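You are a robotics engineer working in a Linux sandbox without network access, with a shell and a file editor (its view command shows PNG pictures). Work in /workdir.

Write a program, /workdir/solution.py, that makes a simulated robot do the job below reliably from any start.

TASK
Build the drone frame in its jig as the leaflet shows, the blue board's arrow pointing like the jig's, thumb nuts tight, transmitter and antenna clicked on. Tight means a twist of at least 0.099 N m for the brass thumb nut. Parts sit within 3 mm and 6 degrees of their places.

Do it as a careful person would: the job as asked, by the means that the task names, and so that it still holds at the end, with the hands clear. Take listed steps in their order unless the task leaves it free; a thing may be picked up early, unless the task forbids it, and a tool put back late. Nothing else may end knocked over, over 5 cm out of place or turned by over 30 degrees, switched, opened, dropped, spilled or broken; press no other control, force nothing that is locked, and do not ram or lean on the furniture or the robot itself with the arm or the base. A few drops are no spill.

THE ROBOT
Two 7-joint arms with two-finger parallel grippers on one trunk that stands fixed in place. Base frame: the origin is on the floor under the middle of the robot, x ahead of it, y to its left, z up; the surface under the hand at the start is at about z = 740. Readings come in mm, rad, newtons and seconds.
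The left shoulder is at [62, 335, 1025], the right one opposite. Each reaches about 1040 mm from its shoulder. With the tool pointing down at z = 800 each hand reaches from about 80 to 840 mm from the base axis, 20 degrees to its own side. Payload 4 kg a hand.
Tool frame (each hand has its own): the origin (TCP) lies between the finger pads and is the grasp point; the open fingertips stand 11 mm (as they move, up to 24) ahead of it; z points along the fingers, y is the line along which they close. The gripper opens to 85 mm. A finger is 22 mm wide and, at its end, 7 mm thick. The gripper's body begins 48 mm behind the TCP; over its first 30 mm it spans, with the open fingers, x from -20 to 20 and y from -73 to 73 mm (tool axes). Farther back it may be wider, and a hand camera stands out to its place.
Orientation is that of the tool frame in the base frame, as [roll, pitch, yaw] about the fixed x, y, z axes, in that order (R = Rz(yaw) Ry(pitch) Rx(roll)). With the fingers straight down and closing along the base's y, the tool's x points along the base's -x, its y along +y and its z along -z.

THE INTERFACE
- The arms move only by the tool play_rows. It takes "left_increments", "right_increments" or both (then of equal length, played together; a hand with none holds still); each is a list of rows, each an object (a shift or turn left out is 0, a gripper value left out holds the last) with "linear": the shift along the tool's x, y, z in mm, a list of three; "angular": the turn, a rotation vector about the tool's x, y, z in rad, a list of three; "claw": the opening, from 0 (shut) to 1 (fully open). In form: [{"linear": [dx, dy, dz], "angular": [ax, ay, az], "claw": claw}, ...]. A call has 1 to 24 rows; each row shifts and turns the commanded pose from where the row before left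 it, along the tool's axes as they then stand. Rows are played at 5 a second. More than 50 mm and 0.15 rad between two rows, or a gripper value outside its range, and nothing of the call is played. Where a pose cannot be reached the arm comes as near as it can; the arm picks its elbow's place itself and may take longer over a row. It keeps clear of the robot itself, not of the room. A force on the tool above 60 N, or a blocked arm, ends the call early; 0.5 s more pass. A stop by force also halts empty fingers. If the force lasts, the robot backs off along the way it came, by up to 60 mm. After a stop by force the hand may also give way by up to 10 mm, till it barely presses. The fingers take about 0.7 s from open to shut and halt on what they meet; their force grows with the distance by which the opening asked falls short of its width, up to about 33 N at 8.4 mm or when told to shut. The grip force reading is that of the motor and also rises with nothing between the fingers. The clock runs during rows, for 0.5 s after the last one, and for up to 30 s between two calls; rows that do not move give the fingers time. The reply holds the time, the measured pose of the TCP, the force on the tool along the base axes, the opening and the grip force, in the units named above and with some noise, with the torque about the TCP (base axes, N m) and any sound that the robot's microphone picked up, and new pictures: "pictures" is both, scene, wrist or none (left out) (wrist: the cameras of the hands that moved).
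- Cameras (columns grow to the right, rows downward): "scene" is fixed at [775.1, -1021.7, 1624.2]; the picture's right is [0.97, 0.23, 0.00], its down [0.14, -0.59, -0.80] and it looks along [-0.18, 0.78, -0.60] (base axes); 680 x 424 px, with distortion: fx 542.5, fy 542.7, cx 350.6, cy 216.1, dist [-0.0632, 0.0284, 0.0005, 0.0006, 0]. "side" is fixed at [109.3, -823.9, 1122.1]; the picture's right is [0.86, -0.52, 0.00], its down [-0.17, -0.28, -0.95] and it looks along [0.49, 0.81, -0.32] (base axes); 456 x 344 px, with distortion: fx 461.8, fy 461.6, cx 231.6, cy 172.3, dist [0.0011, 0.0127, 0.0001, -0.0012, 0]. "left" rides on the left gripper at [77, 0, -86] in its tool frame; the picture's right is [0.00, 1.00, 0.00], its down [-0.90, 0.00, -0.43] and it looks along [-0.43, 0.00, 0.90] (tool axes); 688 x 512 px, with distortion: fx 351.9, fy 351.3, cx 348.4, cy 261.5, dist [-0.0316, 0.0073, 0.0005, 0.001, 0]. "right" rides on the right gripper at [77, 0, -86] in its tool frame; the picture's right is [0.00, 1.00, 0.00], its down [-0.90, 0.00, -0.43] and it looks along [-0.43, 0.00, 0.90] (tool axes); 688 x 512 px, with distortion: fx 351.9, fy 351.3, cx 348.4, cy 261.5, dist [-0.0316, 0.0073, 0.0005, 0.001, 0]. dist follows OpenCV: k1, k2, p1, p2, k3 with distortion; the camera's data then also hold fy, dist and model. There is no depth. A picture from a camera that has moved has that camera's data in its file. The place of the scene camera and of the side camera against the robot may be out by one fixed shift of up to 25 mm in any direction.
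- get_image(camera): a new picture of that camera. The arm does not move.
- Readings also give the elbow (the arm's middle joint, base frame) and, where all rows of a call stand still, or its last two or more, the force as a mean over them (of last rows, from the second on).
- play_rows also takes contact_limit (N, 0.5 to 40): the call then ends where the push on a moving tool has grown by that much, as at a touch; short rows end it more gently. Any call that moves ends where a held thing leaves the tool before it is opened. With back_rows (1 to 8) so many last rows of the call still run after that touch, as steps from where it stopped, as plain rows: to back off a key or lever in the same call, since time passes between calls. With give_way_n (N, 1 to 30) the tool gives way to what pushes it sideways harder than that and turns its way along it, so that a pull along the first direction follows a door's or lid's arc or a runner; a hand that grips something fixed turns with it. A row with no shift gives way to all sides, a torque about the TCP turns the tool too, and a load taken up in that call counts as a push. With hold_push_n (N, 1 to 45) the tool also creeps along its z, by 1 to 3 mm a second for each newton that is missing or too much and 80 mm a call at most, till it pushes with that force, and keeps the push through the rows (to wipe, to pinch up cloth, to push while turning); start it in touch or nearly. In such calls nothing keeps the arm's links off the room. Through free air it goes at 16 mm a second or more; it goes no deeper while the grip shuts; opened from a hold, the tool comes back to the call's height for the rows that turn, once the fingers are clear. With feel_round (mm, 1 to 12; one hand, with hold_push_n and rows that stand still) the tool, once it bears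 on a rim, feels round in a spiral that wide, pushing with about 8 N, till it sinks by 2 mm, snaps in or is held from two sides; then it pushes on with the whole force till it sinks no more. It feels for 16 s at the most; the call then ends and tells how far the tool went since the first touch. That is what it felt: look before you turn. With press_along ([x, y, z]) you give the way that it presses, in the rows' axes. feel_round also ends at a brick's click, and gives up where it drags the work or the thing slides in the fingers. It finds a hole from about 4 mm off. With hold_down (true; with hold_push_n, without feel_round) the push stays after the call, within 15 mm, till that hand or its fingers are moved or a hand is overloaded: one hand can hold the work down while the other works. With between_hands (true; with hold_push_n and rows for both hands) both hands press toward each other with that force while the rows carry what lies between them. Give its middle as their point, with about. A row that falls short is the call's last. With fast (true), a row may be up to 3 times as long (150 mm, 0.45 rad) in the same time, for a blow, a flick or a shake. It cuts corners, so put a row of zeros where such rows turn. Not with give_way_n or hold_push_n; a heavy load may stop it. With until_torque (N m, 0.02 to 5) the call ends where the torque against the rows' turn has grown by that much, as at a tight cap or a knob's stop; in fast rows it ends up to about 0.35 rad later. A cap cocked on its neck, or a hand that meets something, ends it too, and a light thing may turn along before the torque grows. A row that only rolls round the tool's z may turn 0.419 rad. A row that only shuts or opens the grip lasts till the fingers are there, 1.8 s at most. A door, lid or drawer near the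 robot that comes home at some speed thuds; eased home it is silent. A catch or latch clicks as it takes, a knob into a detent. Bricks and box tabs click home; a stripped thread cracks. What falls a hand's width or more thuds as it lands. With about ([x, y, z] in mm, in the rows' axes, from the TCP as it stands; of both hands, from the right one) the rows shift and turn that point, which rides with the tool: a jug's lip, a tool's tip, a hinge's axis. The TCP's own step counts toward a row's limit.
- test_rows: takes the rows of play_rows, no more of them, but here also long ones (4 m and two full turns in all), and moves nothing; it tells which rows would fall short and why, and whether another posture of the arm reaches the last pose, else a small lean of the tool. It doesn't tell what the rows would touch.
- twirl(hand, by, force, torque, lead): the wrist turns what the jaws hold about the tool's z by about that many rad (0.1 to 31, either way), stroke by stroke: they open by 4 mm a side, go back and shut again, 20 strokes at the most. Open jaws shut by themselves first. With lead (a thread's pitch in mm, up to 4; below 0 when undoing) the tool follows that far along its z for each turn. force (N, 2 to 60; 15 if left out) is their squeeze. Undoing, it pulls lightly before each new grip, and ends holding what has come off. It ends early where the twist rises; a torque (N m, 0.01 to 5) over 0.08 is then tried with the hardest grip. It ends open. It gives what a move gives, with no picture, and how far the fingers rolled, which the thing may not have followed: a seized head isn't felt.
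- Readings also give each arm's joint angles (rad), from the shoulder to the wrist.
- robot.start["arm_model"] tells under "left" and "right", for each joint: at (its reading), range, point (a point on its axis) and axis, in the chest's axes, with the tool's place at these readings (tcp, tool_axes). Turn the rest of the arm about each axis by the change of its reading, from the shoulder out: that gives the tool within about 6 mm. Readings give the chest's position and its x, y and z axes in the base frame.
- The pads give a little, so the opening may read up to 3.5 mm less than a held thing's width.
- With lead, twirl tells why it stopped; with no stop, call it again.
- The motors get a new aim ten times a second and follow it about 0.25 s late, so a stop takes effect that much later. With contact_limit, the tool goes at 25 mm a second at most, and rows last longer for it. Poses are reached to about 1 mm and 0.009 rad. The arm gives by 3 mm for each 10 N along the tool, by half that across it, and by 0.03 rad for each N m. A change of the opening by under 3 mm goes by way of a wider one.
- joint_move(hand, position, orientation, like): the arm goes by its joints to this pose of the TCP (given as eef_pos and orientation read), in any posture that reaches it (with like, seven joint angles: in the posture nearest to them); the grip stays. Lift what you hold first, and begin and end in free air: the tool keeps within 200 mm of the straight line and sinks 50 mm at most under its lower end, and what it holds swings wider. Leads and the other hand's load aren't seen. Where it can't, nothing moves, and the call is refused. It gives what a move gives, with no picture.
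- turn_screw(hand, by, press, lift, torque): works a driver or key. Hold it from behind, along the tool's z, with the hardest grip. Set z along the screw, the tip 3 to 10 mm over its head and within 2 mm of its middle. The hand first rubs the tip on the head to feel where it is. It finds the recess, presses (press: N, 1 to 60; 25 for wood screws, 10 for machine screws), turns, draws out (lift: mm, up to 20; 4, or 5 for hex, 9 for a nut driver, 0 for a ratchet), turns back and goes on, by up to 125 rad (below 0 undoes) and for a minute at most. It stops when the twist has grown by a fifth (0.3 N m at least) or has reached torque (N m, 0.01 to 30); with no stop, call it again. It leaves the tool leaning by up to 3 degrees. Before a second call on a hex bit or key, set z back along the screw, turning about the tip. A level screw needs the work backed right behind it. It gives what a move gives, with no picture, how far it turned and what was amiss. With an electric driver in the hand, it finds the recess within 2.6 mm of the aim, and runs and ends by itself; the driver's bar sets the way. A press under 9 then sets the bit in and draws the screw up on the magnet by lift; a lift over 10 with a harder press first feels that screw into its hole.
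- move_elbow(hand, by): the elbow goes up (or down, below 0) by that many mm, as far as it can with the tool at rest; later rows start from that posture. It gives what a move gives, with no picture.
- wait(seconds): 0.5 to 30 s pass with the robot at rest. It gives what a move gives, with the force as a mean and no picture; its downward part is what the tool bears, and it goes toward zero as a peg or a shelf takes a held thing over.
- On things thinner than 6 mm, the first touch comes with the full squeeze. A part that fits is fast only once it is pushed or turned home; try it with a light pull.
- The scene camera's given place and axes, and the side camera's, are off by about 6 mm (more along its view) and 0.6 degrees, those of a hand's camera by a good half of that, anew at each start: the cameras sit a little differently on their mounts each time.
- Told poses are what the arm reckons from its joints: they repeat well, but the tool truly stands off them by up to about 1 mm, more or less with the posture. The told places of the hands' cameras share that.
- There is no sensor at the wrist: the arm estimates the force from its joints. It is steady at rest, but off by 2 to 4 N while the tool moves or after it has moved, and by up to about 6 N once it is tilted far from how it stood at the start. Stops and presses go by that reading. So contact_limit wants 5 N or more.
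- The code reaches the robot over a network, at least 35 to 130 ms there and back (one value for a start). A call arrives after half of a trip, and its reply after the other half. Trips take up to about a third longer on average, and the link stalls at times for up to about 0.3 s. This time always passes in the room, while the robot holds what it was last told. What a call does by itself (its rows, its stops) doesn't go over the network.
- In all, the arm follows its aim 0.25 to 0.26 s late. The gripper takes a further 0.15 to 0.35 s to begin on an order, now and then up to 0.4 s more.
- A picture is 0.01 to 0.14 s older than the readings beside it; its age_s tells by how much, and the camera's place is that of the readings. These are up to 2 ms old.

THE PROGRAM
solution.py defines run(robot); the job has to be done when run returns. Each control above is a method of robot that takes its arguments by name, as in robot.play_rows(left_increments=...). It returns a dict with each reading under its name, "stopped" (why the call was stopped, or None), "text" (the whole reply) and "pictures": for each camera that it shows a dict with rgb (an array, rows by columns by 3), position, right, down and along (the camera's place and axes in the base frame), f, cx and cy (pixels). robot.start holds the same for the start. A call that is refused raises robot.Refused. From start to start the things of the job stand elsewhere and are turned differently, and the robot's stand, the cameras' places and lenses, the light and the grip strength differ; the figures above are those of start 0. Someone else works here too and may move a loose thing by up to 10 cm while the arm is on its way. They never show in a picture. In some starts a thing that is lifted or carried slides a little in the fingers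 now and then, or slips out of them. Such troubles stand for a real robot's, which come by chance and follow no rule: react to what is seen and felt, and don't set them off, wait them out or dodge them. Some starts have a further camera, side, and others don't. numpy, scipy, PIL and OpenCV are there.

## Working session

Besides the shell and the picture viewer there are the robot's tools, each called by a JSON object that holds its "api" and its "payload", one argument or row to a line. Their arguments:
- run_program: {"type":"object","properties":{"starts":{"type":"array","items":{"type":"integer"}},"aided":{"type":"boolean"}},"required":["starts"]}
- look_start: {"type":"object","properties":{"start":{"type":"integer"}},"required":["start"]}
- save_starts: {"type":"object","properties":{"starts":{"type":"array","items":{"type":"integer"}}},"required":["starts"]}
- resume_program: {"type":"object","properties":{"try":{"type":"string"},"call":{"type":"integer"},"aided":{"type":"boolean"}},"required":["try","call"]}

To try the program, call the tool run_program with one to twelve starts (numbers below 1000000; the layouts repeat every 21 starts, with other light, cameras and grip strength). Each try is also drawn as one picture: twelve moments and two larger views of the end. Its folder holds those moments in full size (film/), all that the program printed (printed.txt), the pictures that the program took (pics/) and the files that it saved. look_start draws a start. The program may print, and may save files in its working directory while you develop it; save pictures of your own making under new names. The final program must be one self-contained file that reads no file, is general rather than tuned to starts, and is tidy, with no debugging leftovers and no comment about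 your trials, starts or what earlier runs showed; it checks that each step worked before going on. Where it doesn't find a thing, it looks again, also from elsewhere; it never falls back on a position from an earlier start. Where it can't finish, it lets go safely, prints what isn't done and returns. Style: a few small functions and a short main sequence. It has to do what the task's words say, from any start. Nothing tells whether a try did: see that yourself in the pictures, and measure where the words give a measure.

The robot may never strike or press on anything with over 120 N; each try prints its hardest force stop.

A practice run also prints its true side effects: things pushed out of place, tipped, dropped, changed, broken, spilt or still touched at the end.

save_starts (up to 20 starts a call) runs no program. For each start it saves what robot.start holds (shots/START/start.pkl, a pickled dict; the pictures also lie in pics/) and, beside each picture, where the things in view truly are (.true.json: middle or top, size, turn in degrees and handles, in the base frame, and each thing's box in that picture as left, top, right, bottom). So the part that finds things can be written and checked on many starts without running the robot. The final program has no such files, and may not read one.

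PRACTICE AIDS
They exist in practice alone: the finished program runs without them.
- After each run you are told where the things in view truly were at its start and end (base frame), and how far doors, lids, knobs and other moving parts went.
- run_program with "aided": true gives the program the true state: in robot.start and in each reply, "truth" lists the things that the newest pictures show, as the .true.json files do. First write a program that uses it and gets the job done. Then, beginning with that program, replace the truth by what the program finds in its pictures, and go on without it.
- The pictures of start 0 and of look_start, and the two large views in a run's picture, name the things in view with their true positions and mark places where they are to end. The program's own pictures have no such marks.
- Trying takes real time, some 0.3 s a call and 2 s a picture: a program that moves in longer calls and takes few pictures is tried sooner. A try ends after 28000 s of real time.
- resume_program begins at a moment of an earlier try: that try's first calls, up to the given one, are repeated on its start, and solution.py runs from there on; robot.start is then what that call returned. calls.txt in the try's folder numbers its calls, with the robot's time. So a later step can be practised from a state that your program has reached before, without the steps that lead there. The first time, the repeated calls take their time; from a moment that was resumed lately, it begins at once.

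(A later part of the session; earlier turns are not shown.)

{"api": "run_program", "payload": {
  "starts": [242,243,244,245,246,247,248,249,250,251]
}}

```text
start 242: the program ran to its end; ended at 1854 s after 794 calls; force stops 0; side effects: none; picture: runs/049_start242/film.png
truly, at the start (base frame, mm): bottom plate middle [634.0, 304.0, 777.0], turned -78.0 degrees; middle plate middle [498.0, 64.0, 757.0], turned -102.0 degrees; top plate middle [696.0, 345.0, 754.0], turned -74.0 degrees; orange motor arm middle [476.0, -118.0, 757.0], turned 34.0 degrees; orange motor arm middle [665.0, -168.0, 757.0], turned -92.0 degrees; silver motor arm middle [588.0, -203.0, 757.0], turned -99.0 degrees; silver motor arm middle [714.0, -191.0, 757.0], turned -89.0 degrees; purple spacer middle [778.0, -233.0, 755.0], turned 99.0 degrees; purple spacer middle [637.0, -309.0, 763.0], turned 53.0 degrees; purple spacer middle [779.0, -385.0, 755.0], turned 91.0 degrees; purple spacer middle [358.0, -215.0, 755.0], turned 174.0 degrees; red speed controller middle [556.0, 465.0, 754.0], turned -82.0 degrees; blue flight controller middle [391.0, 257.0, 744.0], turned -9.0 degrees; orange camera middle [796.0, 429.0, 750.0], turned -128.0 degrees; brass thumb nut middle [505.0, -351.0, 753.0], turned 120.0 degrees; brass thumb nut middle [687.0, 138.0, 754.0], turned 52.0 degrees
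truly, at the end (base frame, mm): bottom plate middle [638.0, 50.0, 789.0], turned -90.0 degrees; middle plate middle [638.0, 50.0, 783.0], turned -90.0 degrees; top plate middle [638.0, 50.0, 805.0], turned -90.0 degrees; orange motor arm middle [586.0, -19.0, 784.0], turned -139.0 degrees; orange motor arm middle [692.0, -17.0, 784.0], turned -38.0 degrees; silver motor arm middle [690.0, 119.0, 784.0], turned 41.0 degrees; silver motor arm middle [586.0, 118.0, 784.0], turned 140.0 degrees; purple spacer middle [659.0, 8.0, 789.0], turned 111.0 degrees; purple spacer middle [659.0, 92.0, 789.0], turned 147.0 degrees; purple spacer middle [617.0, 8.0, 789.0], turned 115.0 degrees; purple spacer middle [617.0, 92.0, 789.0], turned -134.0 degrees; red speed controller middle [638.0, 50.0, 777.0], turned -90.0 degrees; blue flight controller middle [638.0, 50.0, 785.0], turned -90.0 degrees; orange camera middle [639.0, -4.0, 784.0], turned -89.0 degrees; brass thumb nut middle [617.0, 8.0, 811.0], turned 126.0 degrees; brass thumb nut middle [659.0, 8.0, 811.0], turned -62.0 degrees
The frame is built.

start 243: the program ran to its end; ended at 1942 s after 846 calls; force stops 0; side effects: none; picture: runs/049_start243/film.png
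truly, at the start (base frame, mm): bottom plate middle [517.0, 19.0, 773.0], turned 133.0 degrees; middle plate middle [719.0, 130.0, 764.0], turned 132.0 degrees; top plate middle [752.0, 189.0, 754.0], turned -86.0 degrees; orange motor arm middle [785.0, -272.0, 757.0], turned 95.0 degrees; orange motor arm middle [416.0, -404.0, 757.0], turned -126.0 degrees; silver motor arm middle [630.0, -289.0, 757.0], turned 81.0 degrees; silver motor arm middle [701.0, -262.0, 757.0], turned 95.0 degrees; purple spacer middle [426.0, -295.0, 755.0], turned -74.0 degrees; purple spacer middle [617.0, -148.0, 764.0], turned 9.0 degrees; purple spacer middle [740.0, -541.0, 755.0], turned -17.0 degrees; purple spacer middle [589.0, -405.0, 763.0], turned -50.0 degrees; red speed controller middle [546.0, 345.0, 754.0], turned -104.0 degrees; blue flight controller middle [380.0, 111.0, 744.0], turned 80.0 degrees; orange camera middle [879.0, 244.0, 750.0], turned -48.0 degrees; brass thumb nut middle [396.0, -119.0, 745.0], turned 98.0 degrees; brass thumb nut middle [332.0, -185.0, 745.0], turned 78.0 degrees
truly, at the end (base frame, mm): bottom plate middle [638.0, -50.0, 789.0], turned 90.0 degrees; middle plate middle [638.0, -50.0, 783.0], turned -91.0 degrees; top plate middle [639.0, -50.0, 805.0], turned -90.0 degrees; orange motor arm middle [697.0, -116.0, 784.0], turned -51.0 degrees; orange motor arm middle [585.0, -119.0, 784.0], turned -140.0 degrees; silver motor arm middle [691.0, 17.0, 784.0], turned 39.0 degrees; silver motor arm middle [585.0, 18.0, 784.0], turned 140.0 degrees; purple spacer middle [659.0, -92.0, 788.0], turned -45.0 degrees; purple spacer middle [617.0, -8.0, 789.0], turned 138.0 degrees; purple spacer middle [617.0, -92.0, 788.0], turned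 -16.0 degrees; purple spacer middle [660.0, -8.0, 788.0], turned -47.0 degrees; red speed controller middle [638.0, -50.0, 777.0], turned 179.0 degrees; blue flight controller middle [638.0, -50.0, 785.0], turned -91.0 degrees; orange camera middle [637.0, -105.0, 784.0], turned -91.0 degrees; brass thumb nut middle [659.0, -92.0, 811.0], turned 121.0 degrees; brass thumb nut middle [617.0, -8.0, 811.0], turned 159.0 degrees
The frame is built.

start 244: the program ran to its end; ended at 1728 s after 737 calls; force stops 0; side effects: none; picture: runs/049_start244/film.png
truly, at the start (base frame, mm): bottom plate middle [438.0, 294.0, 771.0], turned -158.0 degrees; middle plate middle [647.0, 249.0, 763.0], turned -103.0 degrees; top plate middle [725.0, 291.0, 754.0], turned -89.0 degrees; orange motor arm middle [456.0, 129.0, 757.0], turned 12.0 degrees; orange motor arm middle [414.0, 31.0, 757.0], turned -46.0 degrees; silver motor arm middle [610.0, -191.0, 757.0], turned 68.0 degrees; silver motor arm middle [752.0, -166.0, 757.0], turned 170.0 degrees; purple spacer middle [744.0, -255.0, 755.0], turned 132.0 degrees; purple spacer middle [423.0, -386.0, 755.0], turned 43.0 degrees; purple spacer middle [476.0, -92.0, 755.0], turned -88.0 degrees; purple spacer middle [442.0, -242.0, 755.0], turned 72.0 degrees; red speed controller middle [552.0, 465.0, 754.0], turned -102.0 degrees; blue flight controller middle [596.0, 371.0, 744.0], turned -102.0 degrees; orange camera middle [872.0, 397.0, 750.0], turned 157.0 degrees; brass thumb nut middle [471.0, -353.0, 745.0], turned 20.0 degrees; brass thumb nut middle [731.0, -343.0, 753.0], turned 51.0 degrees
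truly, at the end (base frame, mm): bottom plate middle [638.0, 50.0, 789.0], turned -90.0 degrees; middle plate middle [638.0, 50.0, 783.0], turned -90.0 degrees; top plate middle [638.0, 50.0, 805.0], turned 90.0 degrees; orange motor arm middle [690.0, -18.0, 784.0], turned -40.0 degrees; orange motor arm middle [586.0, -19.0, 784.0], turned -139.0 degrees; silver motor arm middle [690.0, 119.0, 784.0], turned 40.0 degrees; silver motor arm middle [586.0, 119.0, 784.0], turned 140.0 degrees; purple spacer middle [659.0, 92.0, 789.0], turned -176.0 degrees; purple spacer middle [617.0, 8.0, 789.0], turned 75.0 degrees; purple spacer middle [659.0, 8.0, 789.0], turned -52.0 degrees; purple spacer middle [617.0, 92.0, 789.0], turned 94.0 degrees; red speed controller middle [638.0, 50.0, 777.0], turned -180.0 degrees; blue flight controller middle [638.0, 50.0, 785.0], turned -90.0 degrees; orange camera middle [638.0, -4.0, 784.0], turned -90.0 degrees; brass thumb nut middle [617.0, 8.0, 811.0], turned -71.0 degrees; brass thumb nut middle [617.0, 92.0, 811.0], turned 72.0 degrees
The frame is built.

start 245: the program ran to its end; ended at 1871 s after 821 calls; force stops 0; side effects: none; picture: runs/049_start245/film.png
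truly, at the start (base frame, mm): bottom plate middle [469.0, 423.0, 765.0], turned -91.0 degrees; middle plate middle [676.0, 388.0, 762.0], turned 76.0 degrees; top plate middle [753.0, 288.0, 754.0], turned -85.0 degrees; orange motor arm middle [457.0, -188.0, 757.0], turned 88.0 degrees; orange motor arm middle [346.0, -214.0, 757.0], turned -60.0 degrees; silver motor arm middle [400.0, 64.0, 757.0], turned 67.0 degrees; silver motor arm middle [780.0, -204.0, 757.0], turned -106.0 degrees; purple spacer middle [595.0, -243.0, 755.0], turned 40.0 degrees; purple spacer middle [579.0, 18.0, 764.0], turned 64.0 degrees; purple spacer middle [684.0, -214.0, 755.0], turned -165.0 degrees; purple spacer middle [666.0, -131.0, 755.0], turned -110.0 degrees; red speed controller middle [551.0, 410.0, 754.0], turned -85.0 degrees; blue flight controller middle [871.0, 285.0, 744.0], turned 60.0 degrees; orange camera middle [772.0, 181.0, 750.0], turned -147.0 degrees; brass thumb nut middle [689.0, -355.0, 753.0], turned 90.0 degrees; brass thumb nut middle [681.0, 100.0, 754.0], turned -90.0 degrees
truly, at the end (base frame, mm): bottom plate middle [638.0, 50.0, 789.0], turned -90.0 degrees; middle plate middle [638.0, 50.0, 783.0], turned -89.0 degrees; top plate middle [638.0, 50.0, 805.0], turned -90.0 degrees; orange motor arm middle [692.0, -17.0, 784.0], turned -38.0 degrees; orange motor arm middle [586.0, -19.0, 784.0], turned -140.0 degrees; silver motor arm middle [690.0, 119.0, 784.0], turned 41.0 degrees; silver motor arm middle [586.0, 119.0, 784.0], turned 139.0 degrees; purple spacer middle [617.0, 92.0, 789.0], turned 82.0 degrees; purple spacer middle [618.0, 8.0, 789.0], turned 44.0 degrees; purple spacer middle [659.0, 92.0, 789.0], turned -107.0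 degrees; purple spacer middle [660.0, 8.0, 789.0], turned -111.0 degrees; red speed controller middle [638.0, 50.0, 777.0], turned -90.0 degrees; blue flight controller middle [638.0, 50.0, 785.0], turned -89.0 degrees; orange camera middle [639.0, -4.0, 784.0], turned -90.0 degrees; brass thumb nut middle [617.0, 92.0, 811.0], turned 80.0 degrees; brass thumb nut middle [659.0, 8.0, 811.0], turned -41.0 degrees
The frame is built.

start 246: the program ran to its end; ended at 1799 s after 790 calls; force stops 0; side effects: none; picture: runs/049_start246/film.png
truly, at the start (base frame, mm): bottom plate middle [460.0, 244.0, 765.0], turned -90.0 degrees; middle plate middle [507.0, 39.0, 757.0], turned -90.0 degrees; top plate middle [734.0, 294.0, 754.0], turned -79.0 degrees; orange motor arm middle [391.0, -205.0, 757.0], turned -98.0 degrees; orange motor arm middle [765.0, 51.0, 757.0], turned 86.0 degrees; silver motor arm middle [599.0, -182.0, 757.0], turned 87.0 degrees; silver motor arm middle [686.0, -201.0, 757.0], turned -50.0 degrees; purple spacer middle [819.0, -354.0, 755.0], turned 168.0 degrees; purple spacer middle [693.0, -3.0, 764.0], turned -49.0 degrees; purple spacer middle [490.0, -187.0, 755.0], turned -15.0 degrees; purple spacer middle [444.0, -36.0, 755.0], turned -12.0 degrees; red speed controller middle [435.0, 441.0, 754.0], turned -119.0 degrees; blue flight controller middle [560.0, 271.0, 752.0], turned 68.0 degrees; orange camera middle [875.0, 406.0, 750.0], turned 143.0 degrees; brass thumb nut middle [601.0, 102.0, 754.0], turned 143.0 degrees; brass thumb nut middle [742.0, -396.0, 745.0], turned -129.0 degrees
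truly, at the end (base frame, mm): bottom plate middle [638.0, 50.0, 789.0], turned -90.0 degrees; middle plate middle [638.0, 50.0, 783.0], turned -90.0 degrees; top plate middle [638.0, 50.0, 805.0], turned -90.0 degrees; orange motor arm middle [585.0, -19.0, 784.0], turned -140.0 degrees; orange motor arm middle [690.0, -19.0, 784.0], turned -40.0 degrees; silver motor arm middle [690.0, 119.0, 784.0], turned 40.0 degrees; silver motor arm middle [584.0, 118.0, 784.0], turned 141.0 degrees; purple spacer middle [617.0, 8.0, 789.0], turned -178.0 degrees; purple spacer middle [617.0, 92.0, 789.0], turned -114.0 degrees; purple spacer middle [659.0, 92.0, 789.0], turned -16.0 degrees; purple spacer middle [659.0, 8.0, 789.0], turned 1.0 degrees; red speed controller middle [637.0, 50.0, 777.0], turned -90.0 degrees; blue flight controller middle [638.0, 50.0, 785.0], turned -90.0 degrees; orange camera middle [637.0, -5.0, 784.0], turned -91.0 degrees; brass thumb nut middle [659.0, 92.0, 811.0], turned 15.0 degrees; brass thumb nut middle [617.0, 8.0, 811.0], turned -123.0 degrees
The frame is built.

start 247: the program ran to its end; ended at 3026 s after 1473 calls; force stops 1, the hardest at 60 N; side effects: none; picture: runs/049_start247/film.png
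truly, at the start (base frame, mm): bottom plate middle [320.0, 191.0, 771.0], turned 50.0 degrees; middle plate middle [593.0, 265.0, 765.0], turned -86.0 degrees; top plate middle [607.0, 249.0, 754.0], turned -79.0 degrees; orange motor arm middle [340.0, -54.0, 757.0], turned -33.0 degrees; orange motor arm middle [468.0, -162.0, 757.0], turned 168.0 degrees; silver motor arm middle [363.0, -244.0, 757.0], turned 96.0 degrees; silver motor arm middle [824.0, -258.0, 757.0], turned -134.0 degrees; purple spacer middle [502.0, 39.0, 764.0], turned -53.0 degrees; purple spacer middle [688.0, -194.0, 755.0], turned 11.0 degrees; purple spacer middle [764.0, -423.0, 755.0], turned -98.0 degrees; purple spacer middle [623.0, -262.0, 755.0], turned 7.0 degrees; red speed controller middle [488.0, 385.0, 754.0], turned -90.0 degrees; blue flight controller middle [606.0, 432.0, 744.0], turned -53.0 degrees; orange camera middle [706.0, 309.0, 750.0], turned -121.0 degrees; brass thumb nut middle [567.0, -174.0, 745.0], turned -70.0 degrees; brass thumb nut middle [596.0, -347.0, 753.0], turned -1.0 degrees
truly, at the end (base frame, mm): bottom plate middle [588.0, 0.0, 789.0], turned 90.0 degrees; middle plate middle [588.0, 0.0, 783.0], turned -90.0 degrees; top plate middle [588.0, 0.0, 805.0], turned -90.0 degrees; orange motor arm middle [536.0, -68.0, 784.0], turned -140.0 degrees; orange motor arm middle [641.0, -68.0, 784.0], turned -40.0 degrees; silver motor arm middle [641.0, 69.0, 784.0], turned 40.0 degrees; silver motor arm middle [535.0, 69.0, 784.0], turned 141.0 degrees; purple spacer middle [609.0, -41.0, 789.0], turned -91.0 degrees; purple spacer middle [609.0, 43.0, 789.0], turned 55.0 degrees; purple spacer middle [568.0, -42.0, 789.0], turned -62.0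 degrees; purple spacer middle [567.0, 43.0, 789.0], turned 26.0 degrees; red speed controller middle [589.0, 0.0, 777.0], turned -90.0 degrees; blue flight controller middle [588.0, 0.0, 785.0], turned -90.0 degrees; orange camera middle [589.0, -54.0, 784.0], turned -90.0 degrees; brass thumb nut middle [609.0, -42.0, 811.0], turned -89.0 degrees; brass thumb nut middle [567.0, -42.0, 811.0], turned 100.0 degrees
The frame is built.

start 248: the program ran to its end; ended at 2166 s after 1007 calls; force stops 0; side effects: none; picture: runs/049_start248/film.png
truly, at the start (base frame, mm): bottom plate middle [473.0, 228.0, 777.0], turned 154.0 degrees; middle plate middle [676.0, 174.0, 765.0], turned -34.0 degrees; top plate middle [677.0, 218.0, 754.0], turned -85.0 degrees; orange motor arm middle [612.0, -285.0, 757.0], turned 85.0 degrees; orange motor arm middle [677.0, -271.0, 757.0], turned -90.0 degrees; silver motor arm middle [466.0, -135.0, 757.0], turned 56.0 degrees; silver motor arm middle [780.0, -195.0, 757.0], turned -103.0 degrees; purple spacer middle [647.0, -511.0, 755.0], turned -29.0 degrees; purple spacer middle [892.0, -340.0, 755.0], turned -44.0 degrees; purple spacer middle [499.0, -314.0, 755.0], turned 76.0 degrees; purple spacer middle [468.0, -351.0, 755.0], turned 155.0 degrees; red speed controller middle [628.0, 328.0, 754.0], turned -72.0 degrees; blue flight controller middle [479.0, 61.0, 744.0], turned 77.0 degrees; orange camera middle [831.0, 277.0, 750.0], turned 94.0 degrees; brass thumb nut middle [685.0, -174.0, 754.0], turned 26.0 degrees; brass thumb nut middle [419.0, -426.0, 745.0], turned -149.0 degrees
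truly, at the end (base frame, mm): bottom plate middle [638.0, -49.0, 789.0], turned 90.0 degrees; middle plate middle [638.0, -49.0, 783.0], turned -90.0 degrees; top plate middle [638.0, -49.0, 805.0], turned 90.0 degrees; orange motor arm middle [586.0, -118.0, 784.0], turned -139.0 degrees; orange motor arm middle [691.0, -118.0, 784.0], turned -39.0 degrees; silver motor arm middle [690.0, 19.0, 784.0], turned 40.0 degrees; silver motor arm middle [584.0, 19.0, 784.0], turned 141.0 degrees; purple spacer middle [617.0, -91.0, 789.0], turned 90.0 degrees; purple spacer middle [617.0, -8.0, 789.0], turned 26.0 degrees; purple spacer middle [659.0, -91.0, 789.0], turned 90.0 degrees; purple spacer middle [659.0, -7.0, 789.0], turned -177.0 degrees; red speed controller middle [638.0, -49.0, 777.0], turned -90.0 degrees; blue flight controller middle [637.0, -49.0, 785.0], turned -90.0 degrees; orange camera middle [638.0, -103.0, 784.0], turned -90.0 degrees; brass thumb nut middle [659.0, -91.0, 811.0], turned 16.0 degrees; brass thumb nut middle [617.0, -7.0, 811.0], turned -131.0 degrees
The frame is built.

start 249: the program ran to its end; ended at 4508 s after 2311 calls; force stops 1, the hardest at 60 N; side effects: none; picture: runs/049_start249/film.png
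truly, at the start (base frame, mm): bottom plate middle [495.0, 96.0, 765.0], turned -91.0 degrees; middle plate middle [761.0, 112.0, 765.0], turned 98.0 degrees; top plate middle [747.0, 156.0, 754.0], turned -94.0 degrees; orange motor arm middle [412.0, -66.0, 757.0], turned 6.0 degrees; orange motor arm middle [668.0, -297.0, 757.0], turned -86.0 degrees; silver motor arm middle [580.0, -286.0, 757.0], turned -51.0 degrees; silver motor arm middle [771.0, -297.0, 757.0], turned -78.0 degrees; purple spacer middle [448.0, -416.0, 755.0], turned -151.0 degrees; purple spacer middle [768.0, -475.0, 763.0], turned 116.0 degrees; purple spacer middle [712.0, -361.0, 755.0], turned -108.0 degrees; purple spacer middle [508.0, -277.0, 755.0], turned -84.0 degrees; red speed controller middle [496.0, 365.0, 754.0], turned -102.0 degrees; blue flight controller middle [461.0, 258.0, 744.0], turned -36.0 degrees; orange camera middle [833.0, 298.0, 750.0], turned 106.0 degrees; brass thumb nut middle [582.0, -520.0, 745.0], turned 162.0 degrees; brass thumb nut middle [742.0, -168.0, 754.0], turned -154.0 degrees
truly, at the end (base frame, mm): bottom plate middle [638.0, -50.0, 789.0], turned -90.0 degrees; middle plate middle [638.0, -50.0, 783.0], turned -90.0 degrees; top plate middle [638.0, -50.0, 805.0], turned -90.0 degrees; orange motor arm middle [691.0, -118.0, 784.0], turned -39.0 degrees; orange motor arm middle [586.0, -119.0, 784.0], turned -140.0 degrees; silver motor arm middle [691.0, 18.0, 784.0], turned 40.0 degrees; silver motor arm middle [586.0, 19.0, 784.0], turned 140.0 degrees; purple spacer middle [617.0, -8.0, 789.0], turned -121.0 degrees; purple spacer middle [617.0, -92.0, 789.0], turned 86.0 degrees; purple spacer middle [659.0, -8.0, 789.0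], turned -15.0 degrees; purple spacer middle [659.0, -92.0, 789.0], turned -69.0 degrees; red speed controller middle [638.0, -50.0, 777.0], turned -90.0 degrees; blue flight controller middle [638.0, -50.0, 785.0], turned -90.0 degrees; orange camera middle [638.0, -105.0, 784.0], turned -89.0 degrees; brass thumb nut middle [617.0, -92.0, 811.0], turned -127.0 degrees; brass thumb nut middle [659.0, -8.0, 811.0], turned -120.0 degrees
The frame is built.

start 250: the program ran to its end; ended at 2616 s after 1331 calls; force stops 0; side effects: none; picture: runs/049_start250/film.png
truly, at the start (base frame, mm): bottom plate middle [436.0, 299.0, 765.0], turned 77.0 degrees; middle plate middle [683.0, 186.0, 764.0], turned -134.0 degrees; top plate middle [732.0, 249.0, 756.0], turned -87.0 degrees; orange motor arm middle [555.0, -190.0, 757.0], turned 160.0 degrees; orange motor arm middle [649.0, -233.0, 757.0], turned -91.0 degrees; silver motor arm middle [404.0, -17.0, 757.0], turned -90.0 degrees; silver motor arm middle [802.0, -279.0, 757.0], turned 2.0 degrees; purple spacer middle [414.0, -235.0, 755.0], turned 36.0 degrees; purple spacer middle [792.0, -386.0, 755.0], turned 110.0 degrees; purple spacer middle [718.0, -19.0, 764.0], turned 154.0 degrees; purple spacer middle [362.0, -263.0, 755.0], turned -78.0 degrees; red speed controller middle [569.0, 364.0, 754.0], turned -90.0 degrees; blue flight controller middle [558.0, 256.0, 753.0], turned -139.0 degrees; orange camera middle [907.0, 432.0, 750.0], turned -28.0 degrees; brass thumb nut middle [556.0, -137.0, 747.0], turned 179.0 degrees; brass thumb nut middle [701.0, 56.0, 754.0], turned 70.0 degrees
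truly, at the end (base frame, mm): bottom plate middle [517.0, -59.0, 776.0], turned 71.0 degrees; middle plate middle [518.0, -59.0, 769.0], turned -109.0 degrees; top plate middle [515.0, -59.0, 792.0], turned -109.0 degrees; orange motor arm middle [447.0, -108.0, 763.0], turned -157.0 degrees; orange motor arm middle [544.0, -141.0, 773.0], turned -60.0 degrees; silver motor arm middle [589.0, -12.0, 778.0], turned 21.0 degrees; silver motor arm middle [490.0, 23.0, 768.0], turned 121.0 degrees; purple spacer middle [551.0, -26.0, 779.0], turned 44.0 degrees; purple spacer middle [483.0, -92.0, 772.0], turned 118.0 degrees; purple spacer middle [523.0, -105.0, 776.0], turned 180.0 degrees; purple spacer middle [511.0, -12.0, 775.0], turned -49.0 degrees; red speed controller middle [518.0, -59.0, 764.0], turned -109.0 degrees; blue flight controller middle [517.0, -59.0, 771.0], turned -109.0 degrees; orange camera middle [499.0, -110.0, 768.0], turned -110.0 degrees; brass thumb nut middle [548.0, -27.0, 801.0], turned 131.0 degrees; brass thumb nut middle [425.0, -41.0, 747.0], turned -85.0 degrees
Not finished: the nut is not where it was. Still to fit: nut, antenna

start 251: the program ran to its end; ended at 2421 s after 1147 calls; force stops 0; side effects: none; picture: runs/049_start251/film.png
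truly, at the start (base frame, mm): bottom plate middle [385.0, 259.0, 765.0], turned -34.0 degrees; middle plate middle [652.0, 315.0, 765.0], turned -155.0 degrees; top plate middle [653.0, 325.0, 754.0], turned -82.0 degrees; orange motor arm middle [399.0, -46.0, 757.0], turned 0.0 degrees; orange motor arm middle [719.0, -142.0, 757.0], turned 0.0 degrees; silver motor arm middle [600.0, -141.0, 757.0], turned -75.0 degrees; silver motor arm middle [420.0, 47.0, 757.0], turned 49.0 degrees; purple spacer middle [655.0, -356.0, 755.0], turned 130.0 degrees; purple spacer middle [820.0, -160.0, 755.0], turned -105.0 degrees; purple spacer middle [745.0, -340.0, 755.0], turned 120.0 degrees; purple spacer middle [573.0, -45.0, 755.0], turned 137.0 degrees; red speed controller middle [449.0, 507.0, 754.0], turned -86.0 degrees; blue flight controller middle [675.0, 466.0, 744.0], turned 94.0 degrees; orange camera middle [794.0, 370.0, 750.0], turned 168.0 degrees; brass thumb nut middle [807.0, -326.0, 745.0], turned 88.0 degrees; brass thumb nut middle [752.0, -80.0, 745.0], turned -101.0 degrees
truly, at the end (base frame, mm): bottom plate middle [638.0, 100.0, 789.0], turned 90.0 degrees; middle plate middle [638.0, 101.0, 783.0], turned -90.0 degrees; top plate middle [638.0, 100.0, 805.0], turned 90.0 degrees; orange motor arm middle [586.0, 31.0, 784.0], turned -139.0 degrees; orange motor arm middle [690.0, 31.0, 784.0], turned -40.0 degrees; silver motor arm middle [586.0, 170.0, 784.0], turned 139.0 degrees; silver motor arm middle [690.0, 169.0, 784.0], turned 40.0 degrees; purple spacer middle [617.0, 59.0, 789.0], turned 158.0 degrees; purple spacer middle [659.0, 142.0, 789.0], turned -81.0 degrees; purple spacer middle [617.0, 143.0, 789.0], turned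 177.0 degrees; purple spacer middle [659.0, 58.0, 789.0], turned -135.0 degrees; red speed controller middle [638.0, 101.0, 777.0], turned -90.0 degrees; blue flight controller middle [638.0, 101.0, 785.0], turned -90.0 degrees; orange camera middle [638.0, 46.0, 784.0], turned -91.0 degrees; brass thumb nut middle [617.0, 58.0, 811.0], turned 46.0 degrees; brass thumb nut middle [659.0, 58.0, 811.0], turned -96.0 degrees
The frame is built.
```

View /workdir/runs/049_start243/film.png

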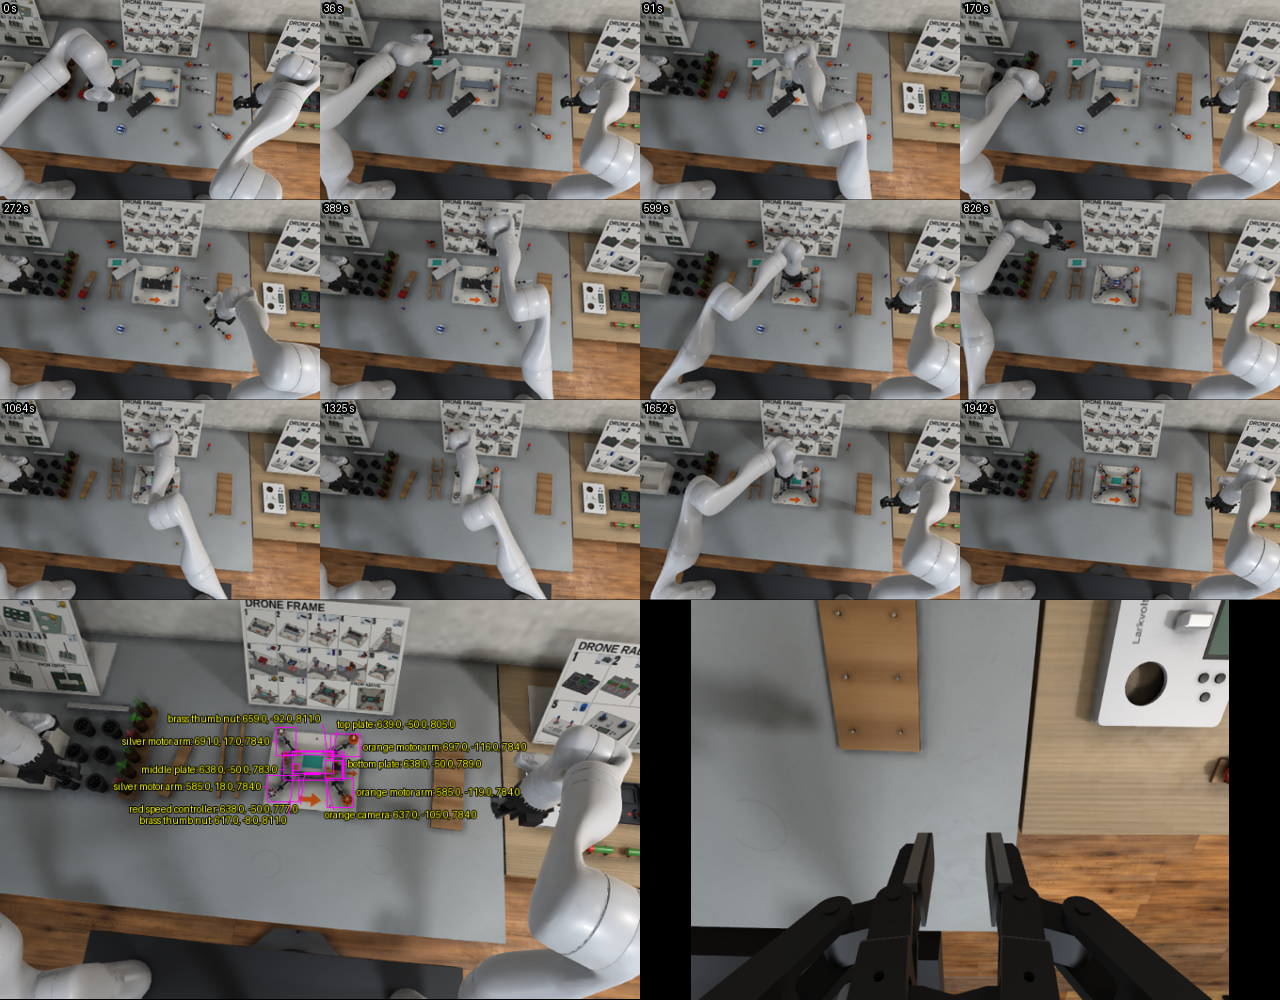

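View /workdir/runs/049_start250/film.png

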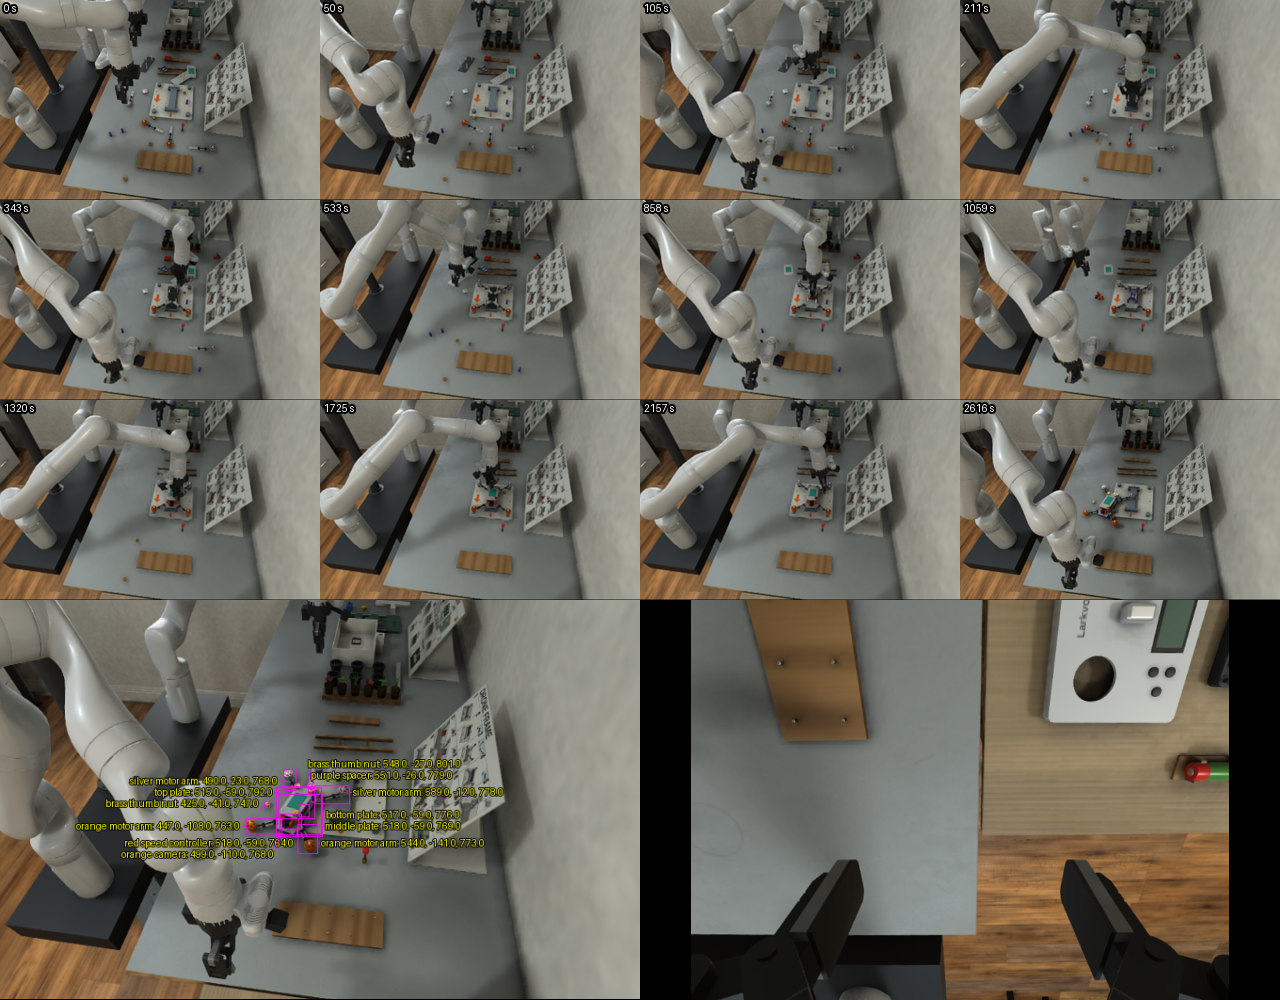

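```bash
cd /workdir && cat cs.py cp.py && ls runs/049_start243 runs/049_start243/film && python cs.py 049_start250 1850 | head -150
```

```text
import sys,glob,json,cv2,numpy as np
from rect import pack
def calls(run):
    return [(int(w[0]),float(w[1]),w[3]) for w in map(str.split,open(f'runs/{run}/calls.txt'))]
def pics(run):
    fs=sorted([f for f in glob.glob(f'runs/{run}/pics/*.png')],key=lambda f:int(f.split('/')[-1].split('_')[0]))
    ts=[c for c in calls(run) if c[2]=='get_image']
    return list(zip(ts,fs[len(fs)-len(ts):]))
if __name__=='__main__':
    run=sys.argv[1]; P=pics(run); last=(0,0)
    out=''
    for k,(c,f) in enumerate(P):
        j=json.load(open(f[:-3]+'json'))
        if c[1]>float(sys.argv[2]):
            gap=c[0]-last[0]
            if gap>4: out+=f'\n[{gap} calls {c[1]-last[1]:.0f}s] t={c[1]:.0f} c{c[0]}:'
            out+=f" #{k}{f.split('_')[-1][0]}{j['position'][2]-740:.0f}"
        last=c
    print(out)
from cs import *
def top(f,centre,half=110,z=744,s=1.6):
    j=json.load(open(f[:-3]+'json')); im=cv2.imread(f); R=np.array([j['right'],j['down'],j['along']]); p=np.array(j['position'])
    if centre is None:
        d=R[2]+0.2*0; d=R[2]-0.2*R[1]*0; centre=(p+d*(z-p[2])/d[2])[:2]+(0,0)
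    n=int(2*half*s); g=np.stack(np.meshgrid(np.linspace(half,-half,n),np.linspace(half,-half,n),indexing='ij'),-1)+centre
    P=np.c_[g.reshape(-1,2),np.full(n*n,z)]
    uv=cv2.projectPoints((P-p)@R.T,np.zeros(3),np.zeros(3),np.array([[j['f'],0,j['cx']],[0,j['fy'],j['cy']],[0,0,1]]),np.array(j['dist'],float))[0].reshape(n,n,2).astype('f')
    return cv2.remap(im,uv[...,0],uv[...,1],cv2.INTER_CUBIC)
if __name__=='__main__':
    P=pics(sys.argv[1]); ims=[]
    for k in map(int,sys.argv[3:]):
        j=json.load(open(P[k][1][:-3]+'json'))
        im=cv2.imread(P[k][1]); im=(255*(im/255)**0.75).astype('uint8')
        im=cv2.resize(im[20:400,130:570],None,fx=float(sys.argv[2]),fy=float(sys.argv[2]),interpolation=cv2.INTER_AREA)
        cv2.putText(im,str(k),(5,20),0,0.7,(0,255,255),2); ims.append(im)
    n=4 if float(sys.argv[2])<0.9 else 3
    pack([ims[i:i+n] for i in range(0,len(ims),n)],'/workdir/view/a.png')
runs/049_start243:
calls.txt
film
film.png
pics
printed.txt
solution.py

runs/049_start243/film:
00_0s.png
01_36s.png
02_91s.png
03_170s.png
04_272s.png
05_389s.png
06_599s.png
07_826s.png
08_1064s.png
09_1325s.png
10_1652s.png
11_1942s.png

[17 calls 207s] t=1857 c859: #141l342 #142r320 #143r326 #144r344 #145r336 #146r339 #147r324 #148r328 #149r321 #150r318 #151l213 #152l157
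[6 calls 10s] t=1914 c901: #153l277 #154l278 #155l278 #156l271 #157l223 #158l141
[6 calls 10s] t=1945 c922: #159l277 #160l278 #161l278 #162l273 #163r222 #164r172
[7 calls 15s] t=1982 c945: #165l278 #166l277 #167l279 #168l272 #169l223 #170l158 #171l158
[6 calls 9s] t=2018 c969: #172l278 #173l278 #174l279 #175l272 #176r221 #177r171
[7 calls 13s] t=2053 c992: #178l277 #179l278 #180l280 #181l273 #182l222 #183l140
[6 calls 10s] t=2081 c1013: #184l277 #185l279 #186l278 #187l272 #188l222 #189l142
[6 calls 11s] t=2108 c1034: #190l277 #191l279 #192l279 #193l272 #194l223 #195l142
[6 calls 9s] t=2133 c1055: #196l277 #197l279 #198l278 #199l272 #200r223 #201r172
[7 calls 15s] t=2169 c1078: #202l275 #203l277 #204l278 #205l272 #206r224 #207l216 #208l158 #209l157
[6 calls 10s] t=2223 c1107: #210l277 #211l278 #212l278 #213l272 #214l222 #215l158
[17 calls 29s] t=2269 c1139: #216l274 #217l277 #218l278 #219l272 #220r226 #221r170 #222l217 #223l139 #224r225 #225l198 #226l278 #227l278 #228l279 #229l272 #230r224 #231r169 #232l217 #233r228 #234l198 #235l167 #236l277 #237l279 #238l278 #239l272 #240r226 #241r137
[6 calls 13s] t=2450 c1231: #242l278 #243l278 #244l278 #245l273 #246r226 #247r167
[8 calls 16s] t=2489 c1255: #248r44
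[7 calls 9s] t=2498 c1262: #249r215 #250l274 #251l274 #252l275 #253l274 #254l217 #255l191
[11 calls 21s] t=2544 c1292: #256r279 #257r275 #258r275 #259r278 #260l222 #261l139
[9 calls 18s] t=2588 c1317: #262l153
[8 calls 13s] t=2601 c1325: #263l159 #264l80
```

```bash
cd /workdir && export OMP_NUM_THREADS=1 && python cs.py 049_start243 100 | cut -c1-200; grep -n twirl runs/049_start250/calls.txt | cut -c1-200; sed -n 835,862p runs/049_start250/calls.txt | cut -c1-200; python cs.py 049_start250 1500 | head -8 | cut -c1-200
```

```text
 #21l260 #22l241 #23l260 #24l230 #25l185
[9 calls 16s] t=172 c96: #26l159
[7 calls 11s] t=183 c103: #27l221 #28l166
[8 calls 13s] t=200 c114: #29l163 #30l156
[10 calls 10s] t=212 c127: #31l190 #32r229 #33r160
[9 calls 15s] t=240 c143: #34r211 #35r198
[6 calls 10s] t=252 c152: #36r192 #37r216 #38r147
[11 calls 16s] t=277 c169: #39r275 #40r274 #41r274 #42r275 #43r215 #44r147
[8 calls 13s] t=305 c192: #45r193 #46r186
[13 calls 16s] t=324 c208: #47r180 #48r217 #49r146
[11 calls 18s] t=350 c225: #50r278 #51r278 #52r278 #53r280 #54r215 #55r146
[10 calls 16s] t=390 c250: #56r278 #57r278 #58r278 #59r279 #60r214 #61r146
[10 calls 14s] t=425 c275: #62r194 #63r186
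[13 calls 16s] t=443 c291: #64r180 #65r216 #66r146
[9 calls 14s] t=466 c306: #67r192 #68r186
[6 calls 10s] t=478 c315: #69r180 #70l250 #71l249 #72l210 #73l154
[9 calls 15s] t=514 c337: #74l200 #75l192
[13 calls 16s] t=533 c353: #76l190 #77l215 #78l154
[8 calls 13s] t=553 c367: #79l161 #80l155
[7 calls 9s] t=565 c377: #81l216 #82l157
[9 calls 15s] t=583 c389: #83l174 #84l164
[11 calls 25s] t=610 c403: #85r275 #86r277 #87r275 #88r279 #89r214 #90r144
[9 calls 15s] t=642 c427: #91r172 #92r166
[15 calls 16s] t=660 c445: #93r192 #94r216 #95r161
[11 calls 15s] t=683 c462: #96r208 #97r199
[18 calls 22s] t=707 c483: #98r201 #99r215 #100r170
[8 calls 13s] t=726 c497: #101r207 #102r200
[6 calls 10s] t=738 c506: #103r203 #104l215 #105l160
[8 calls 13s] t=761 c521: #106l209 #107l202
[6 calls 10s] t=773 c530: #108l204 #109r215 #110r161
[8 calls 13s] t=798 c545: #111r208 #112r202
[12 calls 16s] t=816 c560: #113r203 #114l246 #115l170
[9 calls 18s] t=844 c576: #116l160
[8 calls 12s] t=856 c584: #117l217 #118l147
[11 calls 17s] t=877 c598: #119l184 #120l178
[12 calls 18s] t=897 c613: #121l188 #122l231 #123l165 #124l165
[8 calls 13s] t=923 c630: #125l199 #126l193
[12 calls 12s] t=937 c645: #127l223 #128r338 #129r214 #130r148
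[8 calls 12s] t=968 c663: #131r196 #132r188
[23 calls 235s] t=1205 c689: #133r338 #134r215 #135r117
[8 calls 14s] t=1230 c703: #136r194 #137r189
[21 calls 198s] t=1431 c727: #138r339 #139l215 #140l149
[8 calls 13s] t=1457 c742: #141l196 #142l184
[27 calls 204s] t=1663 c772: #143r336 #144r215 #145r148
[8 calls 14s] t=1686 c786: #146r198 #147r189
[14 calls 193s] t=1881 c803: #148r239 #149r209
[9 calls 16s] t=1900 c815: #150r195
[7 calls 10s] t=1910 c822: #151r216 #152r188
[8 calls 11s] t=1925 c833: #153r211 #154r204
770:770 1176.9 s twirl
772:772 1249.7 s twirl
773:773 1319.9 s twirl
774:774 1358.2 s twirl
814:814 1427.7 s twirl
816:816 1500.1 s twirl
817:817 1571.5 s twirl
818:818 1608.4 s twirl
847:847 1663.0 s twirl
851:851 1725.2 s twirl
852:852 1795.7 s twirl
853:853 1845.2 s twirl
835 1638.7 s play_rows
836 1640.1 s play_rows
837 1646.3 s play_rows
838 1647.1 s play_rows
839 1647.2 s get_image
840 1648.9 s play_rows
841 1650.4 s play_rows
842 1650.5 s get_image
843 1652.0 s play_rows
844 1652.8 s play_rows
845 1653.7 s play_rows
846 1655.3 s play_rows
847 1663.0 s twirl
848 1663.8 s play_rows
849 1664.6 s play_rows
850 1665.4 s play_rows
851 1725.2 s twirl
852 1795.7 s twirl
853 1845.2 s twirl
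854 1846.6 s play_rows
855 1847.7 s play_rows
856 1851.3 s play_rows
857 1855.5 s play_rows
858 1857.0 s play_rows
859 1857.1 s get_image
860 1861.0 s play_rows
861 1862.7 s play_rows
862 1863.5 s play_rows

[20 calls 208s] t=1619 c824: #136l343 #137r213 #138r122
[8 calls 15s] t=1647 c839: #139r194 #140r189
[17 calls 207s] t=1857 c859: #141l342 #142r320 #143r326 #144r344 #145r336 #146r339 #147r324 #148r328 #149r321 #150r318 #151l213 #152l157
[6 calls 10s] t=1914 c901: #153l277 #154l278 #155l278 #156l271 #157l223 #158l141
[6 calls 10s] t=1945 c922: #159l277 #160l278 #161l278 #162l273 #163r222 #164r172
[7 calls 15s] t=1982 c945: #165l278 #166l277 #167l279 #168l272 #169l223 #170l158 #171l158
[6 calls 9s] t=2018 c969: #172l278 #173l278 #174l279 #175l272 #176r221 #177r171
```

```bash
cd /workdir && export OMP_NUM_THREADS=1 && python cp.py 049_start250 0.75 141 151 152 157 158 164 170 177 215 241 246 247 248 249 255 261 && cp view/a.png view/b.png && python cp.py 049_start243 1.0 47 64 69 76 93 128 133 143 148
```

```text
(no output)
```

View /workdir/view/b.png

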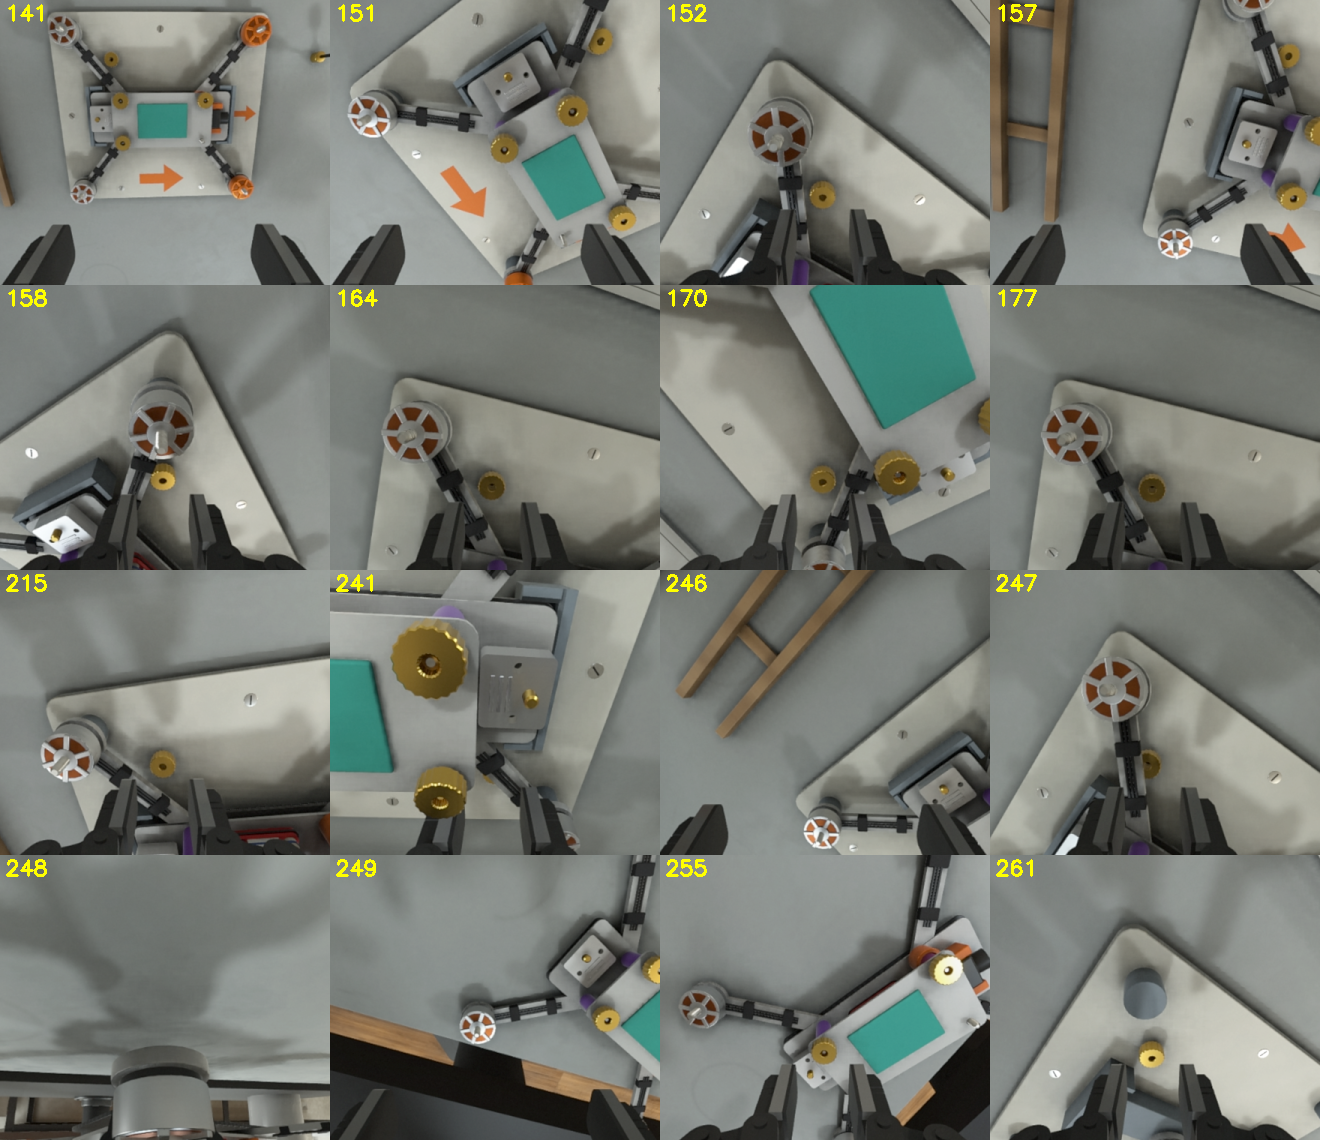

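View /workdir/view/a.png

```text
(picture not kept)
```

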